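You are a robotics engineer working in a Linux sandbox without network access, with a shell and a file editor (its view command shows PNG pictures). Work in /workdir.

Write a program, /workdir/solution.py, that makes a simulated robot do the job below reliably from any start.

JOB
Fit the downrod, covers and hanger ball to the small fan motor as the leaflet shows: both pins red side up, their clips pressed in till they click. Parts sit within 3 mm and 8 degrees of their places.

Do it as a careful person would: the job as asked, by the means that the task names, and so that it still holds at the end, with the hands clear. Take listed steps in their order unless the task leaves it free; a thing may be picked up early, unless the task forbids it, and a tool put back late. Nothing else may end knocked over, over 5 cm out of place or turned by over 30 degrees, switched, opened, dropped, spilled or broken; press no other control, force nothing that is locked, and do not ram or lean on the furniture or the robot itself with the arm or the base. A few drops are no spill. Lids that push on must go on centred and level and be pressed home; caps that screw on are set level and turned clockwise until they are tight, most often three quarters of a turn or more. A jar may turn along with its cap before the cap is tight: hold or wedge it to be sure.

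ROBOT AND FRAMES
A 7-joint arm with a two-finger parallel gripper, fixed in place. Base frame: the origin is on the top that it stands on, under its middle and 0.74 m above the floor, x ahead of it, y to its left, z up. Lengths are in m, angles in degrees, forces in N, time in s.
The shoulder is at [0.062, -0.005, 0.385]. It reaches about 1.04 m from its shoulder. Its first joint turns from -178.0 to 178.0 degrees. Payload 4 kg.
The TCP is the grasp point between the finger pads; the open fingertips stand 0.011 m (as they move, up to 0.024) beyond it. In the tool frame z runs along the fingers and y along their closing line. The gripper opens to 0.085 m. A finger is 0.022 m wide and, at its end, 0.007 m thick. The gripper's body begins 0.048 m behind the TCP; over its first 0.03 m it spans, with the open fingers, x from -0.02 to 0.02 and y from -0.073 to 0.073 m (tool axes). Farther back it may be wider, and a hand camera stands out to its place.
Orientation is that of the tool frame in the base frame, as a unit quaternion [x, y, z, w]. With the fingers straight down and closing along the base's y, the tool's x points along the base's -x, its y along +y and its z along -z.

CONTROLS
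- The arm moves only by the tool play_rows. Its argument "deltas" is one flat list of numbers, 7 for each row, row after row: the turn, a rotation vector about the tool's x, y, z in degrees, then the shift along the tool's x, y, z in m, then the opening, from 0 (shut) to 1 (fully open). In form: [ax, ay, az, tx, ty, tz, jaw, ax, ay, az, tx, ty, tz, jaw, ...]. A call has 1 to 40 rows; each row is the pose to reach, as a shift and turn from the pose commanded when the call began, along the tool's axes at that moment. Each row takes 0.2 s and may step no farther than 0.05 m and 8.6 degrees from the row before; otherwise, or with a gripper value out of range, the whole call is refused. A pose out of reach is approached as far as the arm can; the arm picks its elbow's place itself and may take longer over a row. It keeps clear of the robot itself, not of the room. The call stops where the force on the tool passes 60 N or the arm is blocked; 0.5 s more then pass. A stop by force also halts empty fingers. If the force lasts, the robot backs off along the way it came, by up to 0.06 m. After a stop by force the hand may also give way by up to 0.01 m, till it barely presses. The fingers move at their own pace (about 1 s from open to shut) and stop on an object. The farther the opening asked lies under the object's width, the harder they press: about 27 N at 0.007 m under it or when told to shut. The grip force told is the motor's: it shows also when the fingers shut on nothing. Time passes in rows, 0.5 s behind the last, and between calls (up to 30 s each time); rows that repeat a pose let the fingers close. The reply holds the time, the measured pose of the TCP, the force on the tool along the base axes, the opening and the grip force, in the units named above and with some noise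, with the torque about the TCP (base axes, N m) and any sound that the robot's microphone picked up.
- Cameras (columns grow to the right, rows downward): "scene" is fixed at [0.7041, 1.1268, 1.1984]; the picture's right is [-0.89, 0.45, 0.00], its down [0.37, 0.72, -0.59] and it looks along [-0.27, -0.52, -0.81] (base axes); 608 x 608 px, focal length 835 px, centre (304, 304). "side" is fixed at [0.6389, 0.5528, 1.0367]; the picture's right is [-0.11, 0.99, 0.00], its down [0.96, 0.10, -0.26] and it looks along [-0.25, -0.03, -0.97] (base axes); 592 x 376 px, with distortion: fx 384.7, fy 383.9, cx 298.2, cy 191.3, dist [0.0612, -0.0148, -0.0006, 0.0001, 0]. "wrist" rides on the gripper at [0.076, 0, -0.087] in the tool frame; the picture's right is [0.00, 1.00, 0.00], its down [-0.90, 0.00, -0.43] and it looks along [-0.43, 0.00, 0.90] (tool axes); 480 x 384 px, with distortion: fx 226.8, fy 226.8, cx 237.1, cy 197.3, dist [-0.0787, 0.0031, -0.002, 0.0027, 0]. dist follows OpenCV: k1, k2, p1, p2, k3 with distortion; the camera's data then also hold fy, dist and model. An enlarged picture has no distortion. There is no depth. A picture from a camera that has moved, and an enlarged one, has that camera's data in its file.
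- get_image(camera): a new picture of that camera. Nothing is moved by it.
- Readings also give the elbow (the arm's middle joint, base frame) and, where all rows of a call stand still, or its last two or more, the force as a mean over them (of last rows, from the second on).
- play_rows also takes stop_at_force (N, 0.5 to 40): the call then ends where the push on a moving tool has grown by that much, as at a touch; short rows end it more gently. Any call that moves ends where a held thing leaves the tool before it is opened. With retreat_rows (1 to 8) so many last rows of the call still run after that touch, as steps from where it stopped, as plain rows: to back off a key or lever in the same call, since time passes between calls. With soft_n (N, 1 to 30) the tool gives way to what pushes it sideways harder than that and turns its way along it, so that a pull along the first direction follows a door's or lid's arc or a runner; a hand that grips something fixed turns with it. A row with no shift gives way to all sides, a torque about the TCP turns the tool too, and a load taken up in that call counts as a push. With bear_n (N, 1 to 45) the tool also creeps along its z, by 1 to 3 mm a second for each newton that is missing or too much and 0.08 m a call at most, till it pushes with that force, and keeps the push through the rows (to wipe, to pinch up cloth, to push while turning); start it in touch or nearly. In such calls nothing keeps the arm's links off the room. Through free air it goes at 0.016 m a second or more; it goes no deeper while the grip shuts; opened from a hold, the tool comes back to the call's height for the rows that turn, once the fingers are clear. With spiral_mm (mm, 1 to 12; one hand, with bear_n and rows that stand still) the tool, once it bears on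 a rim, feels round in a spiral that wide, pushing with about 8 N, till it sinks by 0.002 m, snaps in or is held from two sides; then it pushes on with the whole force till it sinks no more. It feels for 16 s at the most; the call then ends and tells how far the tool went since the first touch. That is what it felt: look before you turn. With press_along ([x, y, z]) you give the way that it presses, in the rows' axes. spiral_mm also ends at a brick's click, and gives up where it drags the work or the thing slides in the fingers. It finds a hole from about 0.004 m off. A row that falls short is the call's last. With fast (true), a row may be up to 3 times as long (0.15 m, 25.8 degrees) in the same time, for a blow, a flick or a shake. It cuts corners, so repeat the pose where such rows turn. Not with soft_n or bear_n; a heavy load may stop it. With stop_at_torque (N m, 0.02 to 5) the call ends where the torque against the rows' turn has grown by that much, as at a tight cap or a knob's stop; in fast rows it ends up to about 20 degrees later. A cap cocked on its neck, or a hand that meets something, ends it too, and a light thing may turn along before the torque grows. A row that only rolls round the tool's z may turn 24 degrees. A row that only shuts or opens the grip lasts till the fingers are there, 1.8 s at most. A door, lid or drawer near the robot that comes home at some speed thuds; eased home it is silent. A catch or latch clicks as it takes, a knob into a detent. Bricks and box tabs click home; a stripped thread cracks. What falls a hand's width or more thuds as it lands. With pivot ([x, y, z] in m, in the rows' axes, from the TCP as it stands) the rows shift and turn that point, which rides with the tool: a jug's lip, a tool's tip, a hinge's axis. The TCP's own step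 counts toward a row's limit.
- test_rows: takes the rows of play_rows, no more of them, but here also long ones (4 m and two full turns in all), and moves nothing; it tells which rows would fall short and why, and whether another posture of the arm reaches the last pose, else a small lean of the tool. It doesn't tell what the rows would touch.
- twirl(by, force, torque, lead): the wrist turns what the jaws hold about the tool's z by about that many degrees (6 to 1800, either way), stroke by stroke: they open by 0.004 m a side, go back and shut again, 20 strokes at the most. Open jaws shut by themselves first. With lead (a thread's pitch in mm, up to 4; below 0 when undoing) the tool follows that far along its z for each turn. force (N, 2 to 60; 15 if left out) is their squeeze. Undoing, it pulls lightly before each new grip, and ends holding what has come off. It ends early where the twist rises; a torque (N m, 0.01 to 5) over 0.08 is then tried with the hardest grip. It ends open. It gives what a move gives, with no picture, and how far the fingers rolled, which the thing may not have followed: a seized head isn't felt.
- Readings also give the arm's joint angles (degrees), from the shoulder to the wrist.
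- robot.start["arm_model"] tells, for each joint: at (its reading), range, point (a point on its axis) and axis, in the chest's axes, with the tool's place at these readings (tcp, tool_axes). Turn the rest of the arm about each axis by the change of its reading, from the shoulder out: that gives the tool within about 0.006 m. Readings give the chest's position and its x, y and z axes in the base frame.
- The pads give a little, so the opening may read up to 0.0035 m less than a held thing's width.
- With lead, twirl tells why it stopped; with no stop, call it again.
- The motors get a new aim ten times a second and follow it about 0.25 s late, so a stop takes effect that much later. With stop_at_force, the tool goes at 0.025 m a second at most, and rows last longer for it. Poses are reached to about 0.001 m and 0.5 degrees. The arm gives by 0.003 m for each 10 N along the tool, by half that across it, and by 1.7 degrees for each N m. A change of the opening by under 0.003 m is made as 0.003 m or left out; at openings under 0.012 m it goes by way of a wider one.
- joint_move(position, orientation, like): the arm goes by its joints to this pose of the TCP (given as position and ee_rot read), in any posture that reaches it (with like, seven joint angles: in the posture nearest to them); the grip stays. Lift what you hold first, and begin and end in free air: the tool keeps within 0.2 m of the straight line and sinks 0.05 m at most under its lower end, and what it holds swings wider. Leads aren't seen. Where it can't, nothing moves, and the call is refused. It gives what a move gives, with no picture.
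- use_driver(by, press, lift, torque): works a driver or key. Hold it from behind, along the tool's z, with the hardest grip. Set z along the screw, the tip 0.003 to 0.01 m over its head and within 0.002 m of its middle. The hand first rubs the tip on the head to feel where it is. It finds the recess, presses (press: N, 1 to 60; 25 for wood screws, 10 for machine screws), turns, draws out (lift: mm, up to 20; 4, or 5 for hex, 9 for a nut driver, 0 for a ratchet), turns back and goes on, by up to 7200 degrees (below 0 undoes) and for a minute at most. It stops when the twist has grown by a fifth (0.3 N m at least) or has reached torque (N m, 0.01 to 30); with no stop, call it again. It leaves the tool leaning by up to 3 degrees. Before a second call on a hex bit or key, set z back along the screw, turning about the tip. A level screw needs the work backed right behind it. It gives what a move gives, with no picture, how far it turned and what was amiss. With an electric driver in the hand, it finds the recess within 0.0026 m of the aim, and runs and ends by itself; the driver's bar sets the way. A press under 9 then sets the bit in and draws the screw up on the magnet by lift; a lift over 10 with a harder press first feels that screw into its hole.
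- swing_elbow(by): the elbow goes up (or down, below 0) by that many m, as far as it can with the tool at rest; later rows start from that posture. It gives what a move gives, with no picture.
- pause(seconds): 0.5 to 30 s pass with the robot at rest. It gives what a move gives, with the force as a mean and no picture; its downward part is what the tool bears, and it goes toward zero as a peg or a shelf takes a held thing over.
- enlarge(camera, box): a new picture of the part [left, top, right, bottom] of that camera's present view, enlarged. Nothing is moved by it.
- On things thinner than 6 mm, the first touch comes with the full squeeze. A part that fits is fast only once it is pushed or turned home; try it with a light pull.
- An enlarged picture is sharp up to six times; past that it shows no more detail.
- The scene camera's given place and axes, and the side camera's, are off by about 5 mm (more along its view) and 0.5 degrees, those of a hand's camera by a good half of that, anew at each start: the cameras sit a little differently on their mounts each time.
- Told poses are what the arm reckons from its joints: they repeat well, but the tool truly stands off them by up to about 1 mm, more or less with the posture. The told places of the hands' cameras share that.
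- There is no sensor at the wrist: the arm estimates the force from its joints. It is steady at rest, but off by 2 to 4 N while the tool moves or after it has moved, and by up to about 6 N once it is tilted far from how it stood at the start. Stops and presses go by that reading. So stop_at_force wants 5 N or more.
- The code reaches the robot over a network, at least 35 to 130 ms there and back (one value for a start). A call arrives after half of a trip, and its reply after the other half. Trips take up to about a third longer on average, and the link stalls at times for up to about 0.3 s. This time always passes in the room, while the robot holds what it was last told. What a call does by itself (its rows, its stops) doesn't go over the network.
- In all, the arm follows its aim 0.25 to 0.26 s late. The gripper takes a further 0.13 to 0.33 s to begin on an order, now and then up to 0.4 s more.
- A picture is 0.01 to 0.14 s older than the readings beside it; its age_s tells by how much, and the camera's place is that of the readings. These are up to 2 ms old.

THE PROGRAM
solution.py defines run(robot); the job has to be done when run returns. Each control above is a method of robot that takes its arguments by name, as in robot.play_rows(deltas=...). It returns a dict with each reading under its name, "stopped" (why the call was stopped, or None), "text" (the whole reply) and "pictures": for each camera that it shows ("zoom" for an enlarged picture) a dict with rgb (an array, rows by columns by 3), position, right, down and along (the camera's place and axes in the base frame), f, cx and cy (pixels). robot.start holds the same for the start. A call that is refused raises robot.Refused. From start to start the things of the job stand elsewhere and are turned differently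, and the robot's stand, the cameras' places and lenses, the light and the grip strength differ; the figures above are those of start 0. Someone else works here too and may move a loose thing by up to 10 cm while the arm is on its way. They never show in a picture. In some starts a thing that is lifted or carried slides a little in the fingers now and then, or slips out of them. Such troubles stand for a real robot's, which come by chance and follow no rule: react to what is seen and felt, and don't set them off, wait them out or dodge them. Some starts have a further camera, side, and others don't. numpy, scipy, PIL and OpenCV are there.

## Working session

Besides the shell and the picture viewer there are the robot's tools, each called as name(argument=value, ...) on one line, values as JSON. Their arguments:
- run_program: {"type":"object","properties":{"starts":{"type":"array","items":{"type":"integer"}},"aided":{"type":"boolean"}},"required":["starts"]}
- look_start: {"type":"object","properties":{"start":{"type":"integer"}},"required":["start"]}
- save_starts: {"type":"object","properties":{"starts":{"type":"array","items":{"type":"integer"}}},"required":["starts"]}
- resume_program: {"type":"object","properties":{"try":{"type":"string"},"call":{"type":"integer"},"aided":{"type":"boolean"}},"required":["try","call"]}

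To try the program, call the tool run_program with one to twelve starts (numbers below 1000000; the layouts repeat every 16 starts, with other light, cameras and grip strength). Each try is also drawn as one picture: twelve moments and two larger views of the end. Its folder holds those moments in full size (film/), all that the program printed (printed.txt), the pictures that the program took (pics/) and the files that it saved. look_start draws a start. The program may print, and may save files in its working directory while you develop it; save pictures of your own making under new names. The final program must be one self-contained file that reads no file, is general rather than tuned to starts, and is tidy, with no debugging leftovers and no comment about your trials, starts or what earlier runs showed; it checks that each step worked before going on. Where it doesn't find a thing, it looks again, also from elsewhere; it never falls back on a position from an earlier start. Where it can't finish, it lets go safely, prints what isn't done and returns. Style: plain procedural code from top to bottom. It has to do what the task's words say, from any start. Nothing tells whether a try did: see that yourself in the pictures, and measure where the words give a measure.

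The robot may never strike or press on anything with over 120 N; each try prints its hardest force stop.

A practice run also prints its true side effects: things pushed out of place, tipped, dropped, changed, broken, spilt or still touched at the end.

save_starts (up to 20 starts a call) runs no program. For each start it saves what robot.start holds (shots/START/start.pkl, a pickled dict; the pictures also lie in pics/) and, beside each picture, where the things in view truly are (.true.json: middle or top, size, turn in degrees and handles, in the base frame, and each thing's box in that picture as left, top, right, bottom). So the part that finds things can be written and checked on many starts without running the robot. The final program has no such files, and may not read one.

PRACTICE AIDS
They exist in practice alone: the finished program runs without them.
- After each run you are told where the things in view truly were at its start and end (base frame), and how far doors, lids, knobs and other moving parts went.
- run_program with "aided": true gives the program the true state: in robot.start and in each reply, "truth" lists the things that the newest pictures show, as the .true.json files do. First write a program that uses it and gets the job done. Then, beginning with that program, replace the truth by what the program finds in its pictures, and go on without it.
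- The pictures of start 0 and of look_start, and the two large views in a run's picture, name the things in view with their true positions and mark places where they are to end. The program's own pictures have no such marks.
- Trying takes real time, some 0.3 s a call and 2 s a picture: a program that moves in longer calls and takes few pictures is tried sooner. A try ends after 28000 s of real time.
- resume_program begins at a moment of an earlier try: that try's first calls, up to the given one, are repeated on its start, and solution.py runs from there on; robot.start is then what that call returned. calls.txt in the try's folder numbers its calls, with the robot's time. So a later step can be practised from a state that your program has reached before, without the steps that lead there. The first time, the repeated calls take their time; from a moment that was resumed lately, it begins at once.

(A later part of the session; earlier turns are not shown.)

```bash
cd /workdir && cat src/a_head.py src/b_shapes.py src/b_shapes2.py
```

```text
"""Fits the downrod, pins, clips, covers and hanger ball to the fan motor.

Lengths are in mm, angles in degrees, poses are 4 x 4 matrices in the base frame.
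The kit frame has its origin on the table under the motor's axis, x along the
coupling's cross hole towards the downrod's holder and y towards the leaflet.
Parts are measured by fitting their outlines to the edges in enlarged pictures.
"""
from contextlib import suppress
from functools import cache
from itertools import islice, product

import cv2
import numpy as np
from scipy.linalg import block_diag
from scipy.spatial.transform import Rotation

X, Y, Z = np.eye(3)
FULL_OPENING = 85.0
BOARD_TOP = 9.0
ROD_HOLDER = (175, 65)
CLIP_BLOCKS = ((-145, -112), (-205, -112))
ROD_LENGTH = 152.0
LOWER_HOLE = 107.0     # height of the coupling's cross hole
BALL_HOLE = 32.0       # height of the ball's cross hole over its foot
SLEEVE = 16.0          # outer radius of the coupling and of the ball's neck
PIN_LENGTH = 43.2      # from the head to the tip
PIN_HOLE = 36.55       # from the head to the hole for the clip
WIRE = 1.4
OVER_LOOSE_PARTS = 105.0

rig = {}      # the robot, its last reading, the pose last commanded, the cameras' corrections
things = {}   # what has been found, by name


class Trouble(Exception):
    """A step did not work."""


class Impasse(Trouble):
    """Trying the step again would not help."""


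# ---------------------------------------------------------------- poses

def unit(v):
    return v / np.maximum(np.linalg.norm(v, axis=-1, keepdims=True), 1e-9)


def shift(x, y=None, z=None):
    T = np.eye(4)
    T[:3, 3] = x if y is None else (x, y, z)
    return T


def turn(axis, degrees=1.0):
    T = np.eye(4)
    T[:3, :3] = cv2.Rodrigues(np.radians(degrees) * np.asarray(axis, float))[0]
    return T


def inverse(T):
    return np.linalg.inv(T)


def carry(T, points):
    return np.asarray(points, float) @ T[:3, :3].T + T[:3, 3]


def turn_vector(T):
    return Rotation.from_matrix(T[:3, :3]).as_rotvec(degrees=True)


def turned_about(T, point, rotation):
    return shift(point) @ rotation @ shift(-np.asarray(point)) @ T


def angle_between(a, b):
    return float(np.degrees(np.arccos(np.clip(unit(a) @ unit(b), -1, 1))))


def aligning(a, b):
    """The least turn that brings direction a onto b."""
    return turn(unit(np.cross(a, b)), angle_between(a, b))


def heading(v):
    return float(np.degrees(np.arctan2(v[1], v[0])))


def wrapped(degrees, period=360.0):
    return (degrees + period / 2) % period - period / 2


def apart(A, B):
    """Distance and angle between two poses."""
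    D = inverse(A) @ B
    return float(np.linalg.norm(D[:3, 3])), float(np.linalg.norm(turn_vector(D)))


def hand_turn(azimuth, lean=0.0):
    """Fingers down with the camera towards the azimuth; the hand leans that way too, or away if lean < 0."""
    return turn(Z, azimuth) @ turn(Y, lean) @ turn(X, 180)


# ---------------------------------------------------------------- shapes

def stroke(corners, pitch=1.0):
    """Points with tangents (rows of six) along a line through the corners."""
    corners, rows = np.asarray(corners, float), []
    for a, b in zip(corners, corners[1:]):
        count = max(1, round(np.linalg.norm(b - a) / pitch))
        rows += [np.r_[a + (b - a) * (k + 0.5) / count, unit(b - a)] for k in range(count)]
    return np.array(rows)


def circle(radius, z, count=48):
    a = np.linspace(0, 2 * np.pi, count, endpoint=False)
    return np.c_[radius * np.cos(a), radius * np.sin(a), np.full(count, z), -np.sin(a), np.cos(a), np.zeros(count)]


def rectangle(x0, x1, y0, y1, z, pitch=1.0):
    return stroke([(x0, y0, z), (x1, y0, z), (x1, y1, z), (x0, y1, z), (x0, y0, z)], pitch)


def moved(T, rows):
    return np.c_[carry(T, rows[:, :3]), rows[:, 3:] @ T[:3, :3].T]


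def both_sides(rows):
    return np.vstack([rows, moved(turn(Z, 180), rows)])


def cross_hole(wall, radius, z):
    """The rims of a hole along x through a tube about z."""
    a = np.linspace(0, 2 * np.pi, 25)
    y = radius * np.cos(a)
    return both_sides(stroke(np.c_[np.sqrt(wall ** 2 - y ** 2), y, z + radius * np.sin(a)], 9))


def box_distance(points, middle, half):
    over = np.abs(points - middle) - half
    return np.linalg.norm(np.maximum(over, 0), axis=-1) + np.minimum(over.max(axis=-1), 0)


def turned_shape(profile, rims, flanks, marks=(), pitch=2.0):
    """A part that is round about z.

    profile: its section as (radius, z) corners, anticlockwise; rims: the corners that show as circles;
    flanks: the sides, by their first corner, that show as silhouettes; marks: further edges."""
    profile = np.asarray(profile, float)
    radius, low, high = profile[:, 0].max(), profile[:, 1].min(), profile[:, 1].max()
    section = np.zeros((int(5 * (high - low)) + 21, int(5 * radius) + 11), np.uint8)
    cv2.fillPoly(section, [np.round(5 * (profile - [0, low - 2])).astype(np.int32)], 1)
    field = (cv2.distanceTransform(1 - section, cv2.DIST_L2, 5) - cv2.distanceTransform(section, cv2.DIST_L2, 5)) / 5

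    def distance(points):
        r, z = np.hypot(points[..., 0], points[..., 1]), points[..., 2]
        r_in, z_in = np.minimum(r, radius + 1.8), np.clip(z, low - 1.8, high + 1.8)
        return field[(5 * (z_in - low + 2) + 0.5).astype(int), (5 * r_in + 0.5).astype(int)] + np.hypot(r - r_in, z - z_in)

    flat = np.c_[profile, np.zeros(len(profile))]
    return dict(lines=np.vstack([circle(*profile[k], int(36 + profile[k, 0])) for k in rims] + list(marks)),
                flanks=np.vstack([stroke(flat[k:k + 2], pitch) for k in flanks]), axis=np.eye(4), plain=not marks,
                distance=distance, solid=lambda points: distance(points) < -0.45,
                skin=np.vstack([circle(r, z, 12)[:, :3] for r, z in np.r_[profile, stroke(flat, 15)[:, :2]]]),
                bound=(np.array([0, 0, (low + high) / 2]), np.hypot(radius, (high - low) / 2)))


def block_shape(blocks, lines=np.zeros((0, 6)), pitch=7.0):
    """A part made of blocks, each (x0, x1, y0, y1, z0, z1), with the edges that show."""
    spans = np.sort(np.asarray(blocks, float).reshape(-1, 3, 2), axis=2)
    skin = []
    for span in spans:
        grid = np.stack(np.meshgrid(*[np.linspace(a, b, int((b - a) / pitch) + 2) for a, b in span]), -1).reshape(-1, 3)
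        skin.append(grid[np.any((grid == span[:, 0]) | (grid == span[:, 1]), axis=1)])
    low, high = spans[:, :, 0].min(axis=0), spans[:, :, 1].max(axis=0)

    def solid(points):
        inside, (x, y, z) = np.zeros(points.shape[:-1], bool), np.moveaxis(points, -1, 0)
        for (x0, x1), (y0, y1), (z0, z1) in spans + [0.45, -0.45]:
            inside |= (x > x0) & (x < x1) & (y > y0) & (y < y1) & (z > z0) & (z < z1)
        return inside

    return dict(lines=lines, solid=solid, skin=np.vstack(skin), bound=((low + high) / 2, np.linalg.norm(high - low) / 2),
                distance=lambda points: np.min([box_distance(points, s.mean(axis=1), np.ptp(s, axis=1) / 2) for s in spans], axis=0))


def edges_from(shape, eye):
    """Points and tangents of a shape's edges and of its silhouette as seen from the eye."""
    rows = [shape["lines"]]
    if "flanks" in shape:
        e = carry(inverse(shape["axis"]), eye)
        r, z, _, dr, dz, _ = shape["flanks"].T
        cosine = (r + dr / dz * (e[2] - z)) / max(np.hypot(e[0], e[1]), 1e-6)
        r, z, dr, dz, cosine = (v[np.abs(cosine) < 0.97] for v in (r, z, dr, dz, cosine))
        for side in (-1, 1):
            a = np.arctan2(e[1], e[0]) + side * np.arccos(cosine)
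            points = np.c_[r * np.cos(a), r * np.sin(a), z]
            normals = np.c_[dz * np.cos(a), dz * np.sin(a), -dr]
            rows.append(moved(shape["axis"], np.c_[points, unit(np.cross(normals, e - points))]))
    rows = np.vstack(rows)
    return rows[:, :3], rows[:, 3:]


def fingertip(width):
    """How far the fingertips stand beyond the TCP at this opening."""
    return float(np.sqrt(57.15 ** 2 - (width / 2 - 5.7) ** 2) - 32.4)


def hand_shape(width):
    width = round(2 * width) / 2
    if ("hand", width) not in rig:
        half, tip = width / 2, fingertip(width)
        blocks = [(-20, 20, -42, 42, -85, -48), (-39, 39, -39, 39, -190, -82), (-60, -37, -15, 15, -120, -79),
                  (62, 98, -14, 14, -116, -80), (39, 62, -8, 8, -128, -100), (39, 77, -46, 46, -180, -135)]
        for s in (-1, 1):
            blocks += [(-11, 11, s * half, s * (half + 6.6), tip - 37.5, tip),
                       (-7, 7, s * (half + 6), s * (half + 13.3), tip - 44, tip - 5.5),
                       (-13, 13, s * (half + 2), s * (half + 31), tip - 56, tip - 43)]
            for k in (0.2, 0.5, 0.8):
                inner, outer, z = np.array([half + 4, half + 33, tip - 54]) * (1 - k) + k * np.array([7, 57 + 0.4 * half, -66])
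                blocks += [(-19.5, 19.5, s * inner, s * (inner + 20), z - 9, z + 5), (-11, 11, s * inner, s * outer, z - 9, z + 5)]
        shape = block_shape(blocks, pitch=9.0)
        tips = [stroke([(-x, half + y, tip - z), (x, half + y, tip - z)], 2) for x, y, z in ((11, 6.6, 0), (7, 13.3, 5.5))]
        rig["hand", width] = dict(shape, skin=np.vstack([shape["skin"], both_sides(np.vstack(tips))[:, :3]]))
    return rig["hand", width]


def fingers_shape(width):
    """The edges of the fingers that the wrist camera sees."""
    half, tip, lines = width / 2 + 0.1, fingertip(width), []
    for s in (-1, 1):
        inner, outer = s * (half + 1.6), s * (half + 6.65)
        lines += [stroke([(x, y, tip - 36.5), (x, y, tip - 4)]) for x, y in ((11, inner), (11, outer), (-11, s * half))]
        lines += [stroke([(x, inner, z), (x, outer, z)], 0.3)[2:-2] for x, z in ((11, tip - 37.45), (10.1, tip - 0.9))]
        lines.append(stroke([(6.8, s * (half + 13.7), tip - 30), (6.8, s * (half + 13.7), tip - 12)]))
        lines.append(stroke([(6.8, s * (half + 8), tip - 5.65), (6.8, s * (half + 10.5), tip - 5.65)], 0.3))
    return dict(hand_shape(width), lines=np.vstack(lines))


def motor_shape():
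    return turned_shape(
        [(0, 9), (90, 9), (105, 30), (105, 52), (98, 66), (80, 76), (50, 81), (28, 82), (28, 84), (16, 84),
         (16, 123), (13.7, 123), (11.2, 120), (11.2, 91), (0, 91)], rims=(8, 10, 11, 12), flanks=(9,), pitch=1.2,
        marks=[both_sides(rectangle(16.5, 26.5, -1.5, 1.5, 84.2, 0.5)), cross_hole(16, 3.35, LOWER_HOLE)])


def board_shape():
    lines = np.vstack([rectangle(-360, 360, -190, 130, z, 7) for z in (0, BOARD_TOP)])
    return block_shape([(-360, 360, -190, 130, -20, BOARD_TOP)], lines, pitch=50)


def holders_shape():
    """The rod's holder, the ball's peg, the clips' blocks and the two pin rests, in the kit frame."""
    x, y = ROD_HOLDER
    blocks = [(x - a, x + a, y - b, y + b, BOARD_TOP, 33) for a, b in ((19, 7), (17, 12), (12, 17), (7, 19))]
    blocks += [(x - 12, x + 12, y - 12, y + 12, BOARD_TOP, 24) for x, y in CLIP_BLOCKS]
    blocks.append((267, 283, 47, 63, BOARD_TOP, 30))
    for y in (-42, -124):
        blocks += [(159, 171, y - 9, y + 9, BOARD_TOP, 25), (191, 199, y - 4, y + 4, BOARD_TOP, 17)]
    return block_shape(blocks, pitch=20)


def rod_shape():
    line = [stroke([(10.75, y, 24), (10.75, y, 128)], 2.5) for y in (-0.8, 0.8)]
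    return turned_shape([(8.4, 0), (10.65, 0), (10.65, ROD_LENGTH - 0.4), (10.4, ROD_LENGTH), (8.4, ROD_LENGTH)],
                        rims=(1, 3, 4), flanks=(1,),
                        marks=[both_sides(np.vstack(line)), cross_hole(10.65, 3.35, 16), cross_hole(10.65, 3.35, 136)])


def cover_shape():
    return turned_shape([(41, 0), (43.2, 0), (41.2, 8), (40.2, 18), (39.2, 35), (37.2, 52), (32.7, 62), (18, 62), (18, 79.5),
                         (13.55, 88), (11.6, 88), (11.6, 62), (14, 58), (30, 58), (35, 35)],
                        rims=(1, 6, 9, 10), flanks=(1, 2, 3, 4, 5, 7, 8))


def ring_shape():
    return turned_shape([(20.5, 0), (29, 0), (29, 10), (20.5, 10), (18.7, 8), (18.7, 2)],
                        rims=(0, 1, 2, 3, 4, 5), flanks=(1,), pitch=1.0)


def canopy_shape():
    return turned_shape([(19, 0), (27.05, 0), (27.05, 13), (39.5, 20), (51, 30), (56.4, 41), (60.15, 52), (58.7, 52), (53, 41),
                         (47, 31.5), (37, 22.5), (26, 15), (24, 3), (19, 2)], rims=(1, 6, 13), flanks=(1, 2, 3, 4, 5))


def ball_shape():
    return turned_shape([(11.2, 0), (16.7, 0), (21, 8), (23.1, 18.8), (16, 18.8), (16, 50.2), (15, 51.2), (6.9, 51.2),
                         (6.9, 48), (11.2, 48)], rims=(3, 6, 7), flanks=(1, 2, 4), pitch=1.2,
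                        marks=[both_sides(rectangle(8.1, 14.3, -1.6, 1.6, 51.4, 0.5)), cross_hole(16, 3.3, BALL_HOLE)])


def pin_shape():
    """Origin where the shank leaves the head; the shank runs along -x and the red face looks along z."""
    shank = turned_shape([(0, -PIN_LENGTH), (1.3, -PIN_LENGTH), (3, -39.4), (3, 0), (0, 0)], rims=(1,), flanks=(1, 2), pitch=0.8)
    axis, a = turn(Y, 90), np.linspace(0, 2 * np.pi, 25)
    hole = stroke(np.c_[1.62 * np.cos(a) - PIN_HOLE, 1.62 * np.sin(a), np.sqrt(9 - (1.62 * np.sin(a)) ** 2)], 9)
    head = block_shape([(0, 11, -6, 6, -7, 7)], pitch=6)
    corners = np.array([(x, y, z) for x in (0.27, 10.7) for y in (-5.75, 5.75) for z in (-6.75, 6.75)])
    edges = [stroke([corners[i], corners[i + k]], 0.8)[1:-1] for k in (1, 2, 4) for i in range(8) if not i & k]
    lines = [moved(axis, shank["lines"][::3]), hole, moved(turn(X, 180), hole), *edges,
             rectangle(0.78, 10.2, -5.25, 5.25, 7.1, 0.6)]
    return dict(lines=np.vstack(lines), flanks=shank["flanks"], axis=axis, bound=(np.array([-16.0, 0, 0]), 29.0),
                solid=lambda points: head["solid"](points) | shank["solid"](points @ axis[:3, :3]),
                distance=lambda points: np.minimum(head["distance"](points), shank["distance"](points @ axis[:3, :3])),
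                skin=np.vstack([head["skin"], carry(axis, shank["skin"][::3])]))


def clip_shape():
    """Origin at the tip of the straight leg; the loop stands along z and bulges along y."""
    course = [(0, 0), (0, 24.3), (-1.2, 27.5), (-3, 30.2), (-3.4, 33.8), (-2.8, 37.5), (0, 39.8), (3.6, 40.6), (6.9, 39.5),
              (9.4, 37), (9.8, 34), (8.8, 29.3), (6.9, 24), (1.8, 14.4), (2.2, 12.8), (4.5, 10), (4.2, 6.5), (7.2, 0)]
    wire = stroke([(0, y, z) for y, z in course], 0.6)
    return dict(block_shape([(-0.7, 0.7, -4, 10.5, 0, 41.3)], wire), wire=True, solid=lambda points: points[..., 0] > np.inf)


SHAPES = dict(motor=motor_shape(), board=board_shape(), holders=holders_shape(), rod=rod_shape(), cover=cover_shape(),
              ring=ring_shape(), canopy=canopy_shape(), ball=ball_shape(), pin=pin_shape(), clip=clip_shape())
STAND = block_shape([(-85, 140, -140, 240, 0, 115), (-90, -5, 135, 220, 100, 1200)], pitch=500)   # the robot's plate and pole

# Colours, points that have them, and the way that these must face to be seen, if any.
PAINT = dict(
    rod=[("white", circle(5, z, 4)[:, :3], None) for z in (50, 120)], cover=[("white", circle(26, 45, 10)[:, :3], None)],
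    ring=[("brass", circle(24, 6, 10)[:, :3], None)], canopy=[("white", circle(44, 26, 10)[:, :3], None)],
    ball=[("black", circle(14, 25, 10)[:, :3], None), ("red", np.array([(x, 0, 51.4) for x in (-12, -10, 10, 12)]), Z)], clip=[],
    pin=[("grey", np.outer(range(-32, -2, 6), X), None), ("other", carry(shift(-20, 0, 0) @ turn(Y, 90), circle(11, 0, 10)[:, :3]), None)] + [
        ("grey" if roll else "red", carry(turn(X, roll), circle(2, 6.5, 4)[:, :3] + 5.5 * X), turn(X, roll)[:3, 2])
        for roll in (0, 90, 180, 270)])
```

```bash
cd /workdir && cat src/e_plan.py src/g_find.py
```

```text
# ---------------------------------------------------------------- choosing grips

# How a part may rest on a level top, as turns about its y: first as it is needed, then ever farther from that.
TILTS = dict(rod=(0, 90), pin=(-6.6, 90), clip=(0, 90, -90), cover=(0, 96.5), ring=(0,), canopy=(0, 51, 180), ball=(0, 103, 180))


def kind(name):
    return name.split()[-1]


def grounded(part, T):
    """The part turned as T turns it, with its middle over the origin and its lowest point level with that."""
    middle = carry(T, SHAPES[part]["bound"][0])
    return shift(-middle[0], -middle[1], -carry(T, SHAPES[part]["skin"])[:, 2].min()) @ T


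def rests(part):
    return [grounded(part, turn(Y, tilt)) for tilt in TILTS[part]]


def grip(rotation, point, across, depth, width, opening, cost=0.0, makeshift=False):
    """A way to hold a part: the point, in the part's frame, lies so far across the pads and so deep between them.

    A makeshift grip only serves to bring the part to a better place."""
    pinch = np.array([across, 0, fingertip(width) - depth])
    return dict(T=shift(point) @ rotation @ shift(-pinch), pinch=pinch, width=width, opening=opening, cost=cost,
                makeshift=makeshift, tight=False)


def present_grip(name):
    """The grip in which the held part is seen to be."""
    return dict(things[name]["way"], T=inverse(things[name]["T"]), slack=1.0)


def pin_grips():
    """By two sides of the head, the pads ending flush with it; by the head's ends, over the shank; or by the shank."""
    ways = []
    for roll, side in product((0, 90, 180, 270), (1, -1)):
        for lean, depth, skew in product((-45, -35, -25, -12, 0, 10, 18, 25, 35, 50), (3, 1.5, 0, -1.5), (0, -25, 25)):
            flush = 11 - (5 - depth * np.sin(np.radians(lean))) / np.cos(np.radians(lean))
            ways.append(grip(turn(X, roll) @ hand_turn(90 - 90 * side + skew, side * lean), (5.5, 0, 0), -side * flush * (lean >= 0),
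                             depth, (14 if roll % 180 else 12) + abs(skew) / 11, 24 + abs(skew) / 8,
                             abs(lean) / 4 - 4 * depth + 5 * abs(skew), skew != 0))
        for lean, across in product((0, 15, 25, 35, 45, 55, 65), (-9, -6, -1, 1, 6, 9)):
            ways.append(grip(turn(X, roll + (90 - lean if roll % 180 else lean)) @ hand_turn(90 * side), (5.5, 0, 0), across,
                             -4.3 if lean == 45 else -3.7, 11, 22, 20 + abs(lean - 40) / 2 + abs(across), True))
        for lean, low in product((-35, -45, -55), (-2.5, -1.5)):
            ways.append(grip(turn(X, roll) @ hand_turn(90 - 90 * side, side * lean), carry(turn(X, roll), (-21, 0, low)),
                             -11 * side, 0, 6, 20, 60 + low))
    for roll, side, lean, along, depth in product(range(0, 360, 15), (1, -1), (-40, -20, 0, 20, 40), (-14, -22, -32), (3, 1.2)):
        ways.append(grip(turn(X, roll) @ hand_turn(90 - 90 * side, side * lean), (along, 0, 0), 8 * side * np.sign(lean),
                         depth, 6, 16, 130 + abs(lean) / 2 - along - 5 * depth, True))
    return ways


def clip_grips():
    """By the faces of the loop, with a corner of the pads, from the side to which it bulges."""
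    ways = []
    for side, lean, y, z in product((1, -1), (0, 12, 25, 32, 40), (-6, -2, 1, 2.5, 3.5, 4.5, 5.5), (27, 29, 31, 32.5, 34)):
        way = grip(hand_turn(90 * side, side * lean), (0, y, z), -11 * side, 0, WIRE, 13)
        across, _, along = carry(inverse(way["T"]), SHAPES["clip"]["lines"][:, :3]).T
        ways.append(dict(way, cost=40 - np.sum((np.abs(across) < 11) & (along < fingertip(WIRE)))))
    return ways


@cache
def grips(part):
    """The ways to hold a part, the best first. Tight ones, for want of room, open less and go nearer to things."""
    around, steep, across = range(0, 360, 15), (-55, -45, -35, 35, 45), (-115, -90, -65, 65, 90, 115)
    if part == "rod":
        ways = [grip(hand_turn(a, lean), (0, 0, 136), 0, 12, 21.3, 40, abs(lean) + abs(wrapped(a, 180)) / 3)
                for a in around for lean in (0, -12, -24)]
        ways += [grip(hand_turn(a, lean), (0, 0, 128), 0, 1.5, 21.3, 36, 90) for a in range(0, 360, 5) for lean in steep]
        ways += [grip(hand_turn(a, lean), (0, 0, 76), 0, 3, 21.3, 36, 150, True) for a in range(0, 360, 10) for lean in across]
    elif part == "ball":
        ways = [grip(hand_turn(a, lean), (0, 0, 41), 0, 11, 32, 50, abs(lean)) for a in around for lean in (0, -12, -24)]
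        ways += [grip(hand_turn(a, lean), (0, 0, 39), 0, 6, 32, 50, 40 + abs(lean)) for a in around for lean in steep]
        ways += [grip(hand_turn(a, lean), (0, 0, 17), 0, 4, 45.5, 64, 200, True) for a in around for lean in (-135, -145, 135, 145)]
        ways += [grip(hand_turn(a, lean), (0, 0, 33), 0, 5, 32, 50, 150, True) for a in around for lean in across]
    elif part == "cover":
        ways = [grip(hand_turn(a, lean), (0, 0, 74.5), -4, 8, 36, 56, abs(lean + 42)) for a in around for lean in (-42, -50)]
        ways += [grip(hand_turn(a, lean), (0, 0, 75), 0, 5, 36, 56, 150, True) for a in around for lean in across]
    elif part == "ring":
        ways = [grip(hand_turn(a, lean), (0, 0, 2), -10.5, 0.5, 58, 76, abs(lean + 44)) for a in around for lean in (-44, -52)]
    elif part == "canopy":
        ways = [grip(turn(Z, a) @ turn(Y, 16) @ hand_turn(side, lean), carry(turn(Z, a), (56.5, 0, 45)), 0, 7, 3.8, 20, abs(lean))
                for a in around for side in (90, 270) for lean in (0, -15)]
    elif part == "clip":
        ways = clip_grips()
    else:
        ways = pin_grips()
    ways += [dict(way, opening=way["width"] + 6, cost=way["cost"] + 250, tight=True) for way in ways if part != "clip"]
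    return sorted(ways, key=lambda way: way["cost"])


def floor_distance(part, T):
    """How far a part at T is off the board and the table; below zero, how deep it is in them."""
    points = carry(inverse(kit()) @ T, SHAPES[part]["skin"])
    return float(min(SHAPES["board"]["distance"](points).min(), points[:, 2].min()))


def hand_room(T, width, without):
    return clearance(carry(T, hand_shape(width)["skin"]), without)


def points_down(T):
    return T[2, 2] < -0.45


def above(T, height):
    """The tool's pose from which it comes down on T in the plane of its pads."""
    return shift(height * unit(Z - T[2, 1] * T[:3, 1])) @ T


def awkwardness(T):
    found = postures(T, rig["joints"])
    return min((abs(q[2]) + 0.15 * abs(q[4]) + 0.15 * abs(q[6]) + 2 * max(0, 25 - q[3]) + np.abs(beyond_range(q, 15)).sum()
                for q in found), default=np.inf)


def cost_of_taking(name, way, pose, margin=0.0):
    """How awkward it is for the open hand to come down on the part at this pose; infinite if it can't."""
    T = pose @ way["T"]
    if not (points_down(T) and in_reach(T, 6 + 3 * margin) and in_reach(above(T, 45), 6 + 3 * margin)):
        return np.inf
    gap, margin = floor_distance(kind(name), pose), margin - 0.6 * way["tight"]
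    T = shift(0, 0, -gap * (abs(gap) < 2.5)) @ T   # a part that seems all but to touch the floor does
    clear = (min(hand_room(T, w, [name]) for w in (way["width"], way["opening"])) > 1.0 + margin
             and hand_room(T, way["opening"], [name, "board", "table"]) > 2.5 + margin
             and all(hand_room(above(T, h), way["opening"], [name]) > 4 + 3 * min(margin, 0) for h in (15, 30, 50, 80, 120, 170)))
    return way["cost"] + max(awkwardness(T), awkwardness(above(T, 45))) if clear else np.inf


def cheapest(options, cost, tries):
    """The first few options whose cost is finite, as pairs of cost and option, the cheapest first."""
    rated = ((c, option) for option in options if np.isfinite(c := cost(option)))
    return sorted(islice(rated, tries), key=lambda pair: pair[0])


def cost_of_fitting(name, way, goal, known):
    """How awkward it is to bring the part through the goal's poses with this grip; infinite if it can't be done."""
    tools, slack = [pose @ way["T"] for pose in goal["poses"]], way.get("slack", 0.0)
    key = tuple(np.round(tools[0].ravel(), 2))
    if key not in known:
        clear = not way["makeshift"] and all(points_down(T) and in_reach(T, 6 - 3 * slack) for T in tools)
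        clear = clear and all(hand_room(T, way["width"], [name]) > 0.6 - slack for T in tools)
        clear = clear and hand_room(tools[0], way["width"] + 3.5, [name]) > -0.7 - slack
        known[key] = max(awkwardness(T) for T in tools) if clear else np.inf
    return goal["cost"] + known[key]


def is_vacant(name, T):
    """Whether nothing else is known to be where this part would be."""
    column = carry(T, SHAPES[kind(name)]["bound"][0]) + np.outer(range(-8, 9, 4), Z)
    return clearance(column, [name, "board", "table", "holders"]) > 2


def holder_poses(name):
    """The poses that the part would have in the kit's holders for it, as far as these are empty."""
    poses = dict(rod=[shift(*ROD_HOLDER, BOARD_TOP) @ turn(Z, 25)], clip=[shift(x, y - 2.4, 13.7) for x, y in CLIP_BLOCKS])
    return [kit() @ T for T in poses.get(kind(name), []) if is_vacant(name, kit() @ T)]


def free_spots(name):
    """Open places on the board, in easy reach, the roomiest first."""
    spots = []
    for x, y in product(range(-320, 321, 20), range(-140, 81, 20)):
        spot = carry(kit(), [x, y, BOARD_TOP])
        room = clearance(spot[None] + [0, 0, 12], [name, "board", "table"])
        far = np.linalg.norm((spot - rig["arm"]["points"][0])[:2]) / rig["arm"]["span"]
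        if room > things[name]["shape"]["bound"][1] + 8:
            way_there = np.linalg.norm(spot - pose_of(name)[:3, 3])
            spots.append((min(room, 90) - 300 * max(0, abs(far - 0.72) - 0.1) - 0.05 * way_there, spot))
    apart_spots = []
    for _, spot in sorted(spots, key=lambda pair: -pair[0]):
        if all(np.linalg.norm(spot - other) > 55 for other in apart_spots):
            apart_spots.append(spot)
    return apart_spots


def places(name, rest):
    """For each spot, the poses in which the part may be laid down so. An upright rod or clip goes into its holder."""
    if kind(name) == "clip" and rest[2, 2] > 0.999:
        return [[T, turned_about(T, carry(T, [0, 2.4, 0]), turn(Z, 180))] for T in holder_poses(name)]
    spots = [T[:3, 3] for T in holder_poses(name) if rest[2, 2] > 0.999] + free_spots(name)[:8]
    return [[shift(spot) @ turn(Z, yaw) @ rest for yaw in range(0, 360, 20)] for spot in spots]


def clears_floor(part, rest, way):
    T = rest @ way["T"]
    return points_down(T) and (part == "clip" or carry(T, hand_shape(way["opening"])["skin"])[:, 2].min() > 0.4)


def plan_taking(name, goals, relay=True):
    """A grip and the goal that it leads to; or, failing that, a grip and a place to lay the part down first.

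    A held part keeps its grip. Returns None if there is no plan."""
    part, pose, ways, known = kind(name), pose_of(name), grips(kind(name)), {}

    def best_goal(way):
        return min(((cost_of_fitting(name, way, goal, known), goal) for goal in goals), key=lambda pair: pair[0])

    def taking(at, rest, tries):
        """The grips that can take the part at a pose and then fit it or, given a rest, lay it down so."""
        in_hand = at is pose and things[name]["held"]

        def cost(way):
            if not points_down(at @ way["T"]) or rest is not None and not clears_floor(part, rest, way):
                return np.inf
            onward = best_goal(way)[0] if rest is None else 0.0
            return onward if in_hand or np.isinf(onward) else onward + cost_of_taking(name, way, at)
        return cheapest([present_grip(name)] if in_hand else ways, cost, tries)

    for _, way in taking(pose, None, 24):
        return way, best_goal(way)[1], None
    if not relay or not any(np.isfinite(best_goal(way)[0]) for way in ways):
        return None
    upright, *fallen = rests(part)[:1 if part in ("rod", "clip") else 2]
    steps = [(upright, None), (grounded(part, pose), upright)]
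    for rest, next_rest in steps + [step for T in fallen for step in ((T, upright), (grounded(part, pose), T))]:
        firsts = taking(pose, rest, 40)
        for poses in places(name, rest) if firsts else []:
            plans = []
            for place in poses:
                for cost, (first, way) in cheapest(firsts, lambda f: cost_of_taking(name, f[1], place, -0.8), 1):
                    plans += [(first + cost + onward, way, place) for onward, _ in taking(place, next_rest, 1)]
            if plans:
                _, way, place = min(plans, key=lambda plan: plan[0])
                return way, None, place
    return None


# ---------------------------------------------------------------- measuring parts

SEEN = 0.55   # the agreement from which a part counts as seen


def tool_now():
    return rig["tool"] @ rig["drift"]


def pose_of(name):
    return tool_now() @ things[name]["T"] if things[name]["held"] else things[name]["T"]


def middle_of(name):
    return carry(pose_of(name), things[name]["shape"]["bound"][0])


def bystanders(but=None):
    """What may stand between a camera and a part."""
    return [thing for name, thing in things.items() if name != but and not thing.get("lost")]


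def share_in_sight(view, name):
    return len(outline(view, things[name], bystanders())[0]) / len(things[name]["shape"]["lines"])


def both_cameras(point, size):
    wrist, scene = close_up("wrist", point, size), close_up("scene", point, size)
    scene["drift"] = wrist["drift"]
    return [wrist, scene]


def frame_size(shape):
    return 2.3 * shape["bound"][1] + 20


def doubt_resting(body, spread):
    """Doubts a pose along and about the base's axes through the middle of the part."""
    return doubt(body, spread, inverse(body["T"]) @ shift(carry(body["T"], body["shape"]["bound"][0])))


def agreement(found):
    """The share of an outline that lies on edges, over several views, each counted by how much of it it shows.

    A view that agrees counts for more than one that doesn't, since something unknown may stand in that one's way."""
    weights = np.minimum(found[:, 1], 0.3) * (0.3 + found[:, 0])
    return float(found[:, 0] @ weights / max(weights.sum(), 0.15))


def best_fit(views, bodies, free, others, searches, enough=0.75):
    """Fits the free bodies, the drift and the scene camera, with ever wider searches while a body sits badly.

    Changes nothing; returns the first body's agreement, and each unknown with its fitted pose."""
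    unknowns = [*free, views[0]["drift"], views[1]["lens"]]
    start, best = [u["T"] for u in unknowns], None
    for search in searches:
        found = fit([(view, body) for body in bodies for view in views], unknowns, search, others)
        quality = [agreement(rows) for rows in found.reshape(len(bodies), len(views), 2)]
        if best is None or sum(quality) > sum(best[0]) + 0.03:
            best = quality, [(u, u["T"]) for u in unknowns]
        for u, T in zip(unknowns, start):
            u["T"] = T
        if min(best[0]) > enough:
            break
    return best[0][0], best[1]


def observe(views, free, fixed=()):
    """Refits the free things to the views, and the arm's drift by the fixed ones.

    Returns the agreement of the first of the free things; if that one is not seen, nothing is changed."""
    bodies = [things[name] for name in (*free, *fixed)]
    quality, fitted = best_fit(views, bodies, bodies[:len(free)], bystanders(), (0, 4, 12))
    if quality > SEEN:
        for unknown, T in fitted:
            unknown["T"] = T
        rig["drift"] = views[0]["drift"]["T"]
    return quality


def match(view, part, body, points, tangents, reach):
    """Slides an outline and the part's colours over the picture by up to reach mm. Returns the best score and its shift."""
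    steps = int(reach * pixels_per_mm(view, body))
    scores = shift_scores(view, body, *pixels_and_normals(view, body, points, tangents), steps)
    colours = patches(part, placed(body, view), eye_pose(view)[:3, 3])
    for colour, probes in colours:
        weight = 0.35 if colour == "other" else 0.6
        scores *= 1 - weight + weight * slide([colour_maps(view)[colour]] * len(probes), project(view, probes), steps)
    _, score, _, jump = cv2.minMaxLoc(scores)
    telling = part != "pin" or any(colour == "red" for colour, _ in colours)
    return score * (1.0 if telling else 0.75), np.subtract(jump, steps)


def tint(views, part, body, others):
    """How well the colours at a part's place match its own, in the views that show them."""
    matches = {}
    for view in views:
        for colour, probes in patches(part, placed(body, view), eye_pose(view)[:3, 3]):
            probes = probes[in_sight(view, probes, others)]
            if len(probes):
                matches.setdefault(colour, []).append(sample(colour_maps(view)[colour], project(view, probes)[None]).mean())
    return float(np.mean([np.mean(values) for values in matches.values()] or [1.0]))


def likeliest(views, name, guesses, resting=False):
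    """Fits the most promising of these guesses at a part. Returns the best one's agreement, its likeness and itself.

    The likeness goes by the colours and, for a part that rests on the floor, by whether it touches that."""
    part, others, rated = kind(name), bystanders(name), []

    def promise(body):
        outlines = [(view, *outline(view, body, others)) for view in views]
        return sum(match(view, part, body, points[::2], tangents[::2], 4)[0] for view, points, tangents in outlines if len(points) > 24)

    for body in sorted(guesses, key=promise, reverse=True)[:5]:
        quality, fitted = best_fit(views, [body], [body], others, (0, 5), enough=0.9)
        body["T"] = fitted[0][1]
        afloat = np.clip(abs(floor_distance(part, body["T"])) - 2, 0, 4) if resting else 0
        rated.append((quality, (0.4 + 0.6 * tint(views, part, body, others)) * (1 - 0.06 * afloat), body))
    return max(rated, key=lambda rating: rating[0] * rating[1])


# ---------------------------------------------------------------- finding the parts

def attitudes(part, fallen):
    """For each way that a part may rest, its poses turned about the vertical."""
    found = []
    for rest in rests(part)[:None if fallen else 1]:
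        upright, large = abs(rest[2, 2]) > 0.999, SHAPES[part]["bound"][1] > 50
        step = 360 if upright and part not in ("ball", "clip") else 5 if large else 12
        rolls = (0, 90, 180, 270) if part == "pin" and rest[2, 2] > 0.9 else (0,)
        found.append([turn(Z, yaw) @ rest @ turn(X, roll) for yaw in range(0, 180 if upright and part != "clip" else 360, step) for roll in rolls])
    return found


def scan(view, part, spots, poses, reach):
    """Slides the part in each pose over the picture, up to reach mm from each spot. Returns pairs of score and pose."""
    shape, eye, found = SHAPES[part], eye_pose(view)[:3, 3], []
    for spot, pose in product(spots, poses):
        body = dict(T=shift(spot) @ pose, shape=shape, held=False)
        points, tangents = edges_from(shape, carry(inverse(body["T"]), eye))
        chosen = np.linspace(0, len(points) - 1, 130).astype(int)
        chosen = chosen[~hidden(carry(body["T"], points[chosen]), eye, shape, body["T"])]
        score, jump = match(view, part, body, points[chosen], tangents[chosen], reach)
        middle = carry(body["T"], shape["bound"][0])
        found.append((score, shift(on_plane(view, project(view, middle) + jump, middle[2]) - middle) @ body["T"]))
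    return found


def best_first(found, least):
    return [T for score, T in sorted(found, key=lambda pair: -pair[0]) if score > least]


def sweep(view, part, fallen):
    """Scans all of the board and the table round it that the view shows. Returns poses, the likeliest first."""
    found = []
    for poses in attitudes(part, fallen):
        pitch = np.clip(2600 / carry(poses[0], SHAPES[part]["skin"])[:, 2].max(), 25, 130)
        spots = carry(kit(), [(x + pitch / 2, y + pitch / 2, BOARD_TOP) for x in np.arange(-450, 450, pitch)
                              for y in np.arange(-225, 165, pitch)])
        found += scan(view, part, spots[in_picture(view, project(view, spots), -pitch / 3)], poses, 0.6 * pitch)
    return best_first(found, 0.25)


def variants(part, T, eye):
    """Guesses at a part that is seen at about T: turned about its axis and, at the board's edge, tilted."""
    shape = SHAPES[part]
    middle = carry(T, shape["bound"][0])
    edge = np.abs(carry(inverse(kit()), middle)[:2] - SHAPES["board"]["bound"][0][:2]) - [360, 160]
    astride = bool(abs(edge.max()) < shape["bound"][1])
    if part == "pin":
        tilts = [turn(np.cross(Z, T[:3, 0]), tilt) for tilt in (0, -6, -12, 9, 17, 24)]
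        spins = [turn(X, roll) for roll in (0, 90, 180, 270)]
    else:
        tilts = [turn(kit()[:3, 1 - np.argmax(edge)], tilt) for tilt in (0, 12, -12)]
        spins = [turn(Z, spin) for spin in (range(0, 180, 15) if part in ("rod", "ball") else (0,))]
    guesses = []
    for (tilt, on_table), spin in product([(tilts[0], True)] * astride + [(tilt, False) for tilt in tilts[:9 if astride else 1]], spins):
        pose = turned_about(T @ spin, middle, tilt)
        for _ in range(4):
            gap = carry(pose, shape["skin"])[:, 2].min() if on_table else floor_distance(part, pose)
            pose = shift((middle - eye) * gap / (eye[2] - middle[2])) @ pose
        guesses.append(doubt_resting(dict(T=pose, shape=shape, held=False), [3, 3, 2, *[5 if astride else 2] * 2, 8]))
    return guesses


def recognise(name, T, fallen=None):
    """Looks closely for a part at T or, if told whether it may have fallen, in any pose there. Returns whether it is found."""
    part, shape = kind(name), SHAPES[kind(name)]
    middle = carry(T, shape["bound"][0])
    views = both_cameras(middle, frame_size(shape) + 15)
    guesses = [doubt_resting(dict(T=T, shape=shape, held=False), [3, 3, 2, 2, 2, 8])]
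    if fallen is not None:
        poses = [pose for poses in attitudes(part, fallen) for pose in poses]
        rough = best_first(scan(views[0], part, [[*middle[:2], BOARD_TOP]], poses, 20), 0.15)[:4]
        guesses = [guess for pose in rough for guess in variants(part, pose, eye_pose(views[0])[:3, 3])]
    if guesses:
        quality, likeness, body = likeliest(views, name, guesses, resting=fallen is not None)
        if max(quality * likeness, quality - 0.3) > (0.78 if part == "clip" else 0.58) and is_vacant(name, body["T"]):
            things[name] = dict(body, quality=quality)
            return True
    return False


def look_for(name, view, poses, fallen):
    """Looks at the part's holder and then at the first few different places of these poses. Returns whether it is found."""
    if any(recognise(name, T) for T in holder_poses(name)):
        return True
    tried = []
    for T in poses():
        middle = carry(T, SHAPES[kind(name)]["bound"][0])
        new = len(tried) < 4 and all(np.linalg.norm(middle - other) > 20 for other in tried)
        if new and is_vacant(name, T) and len(in_sight(view, middle[None], bystanders(name))):
            tried.append(middle)
            if recognise(name, T, fallen):
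                return True
    return False


def search(names, near=()):
    """Looks down on the table from one place after another, first over the given points, till the parts are found."""
    missing, fallen = list(names), len(near) > 0
    lookouts = [carry(inverse(kit()), point)[:2] for point in near]
    for x, y in lookouts + [(230, -50), (-230, -50), (0, -130), (330, -150), (-330, -150), (150, 60), (-150, 60)]:
        with suppress(Trouble):
            over(x, y)
            view = mosaic()
            swept = cache(lambda part: sweep(view, part, fallen))
            missing = [name for name in missing if not look_for(name, view, lambda: swept(kind(name)), fallen)]
        if not missing:
            return
    raise Impasse("not found: " + ", ".join(missing))
```

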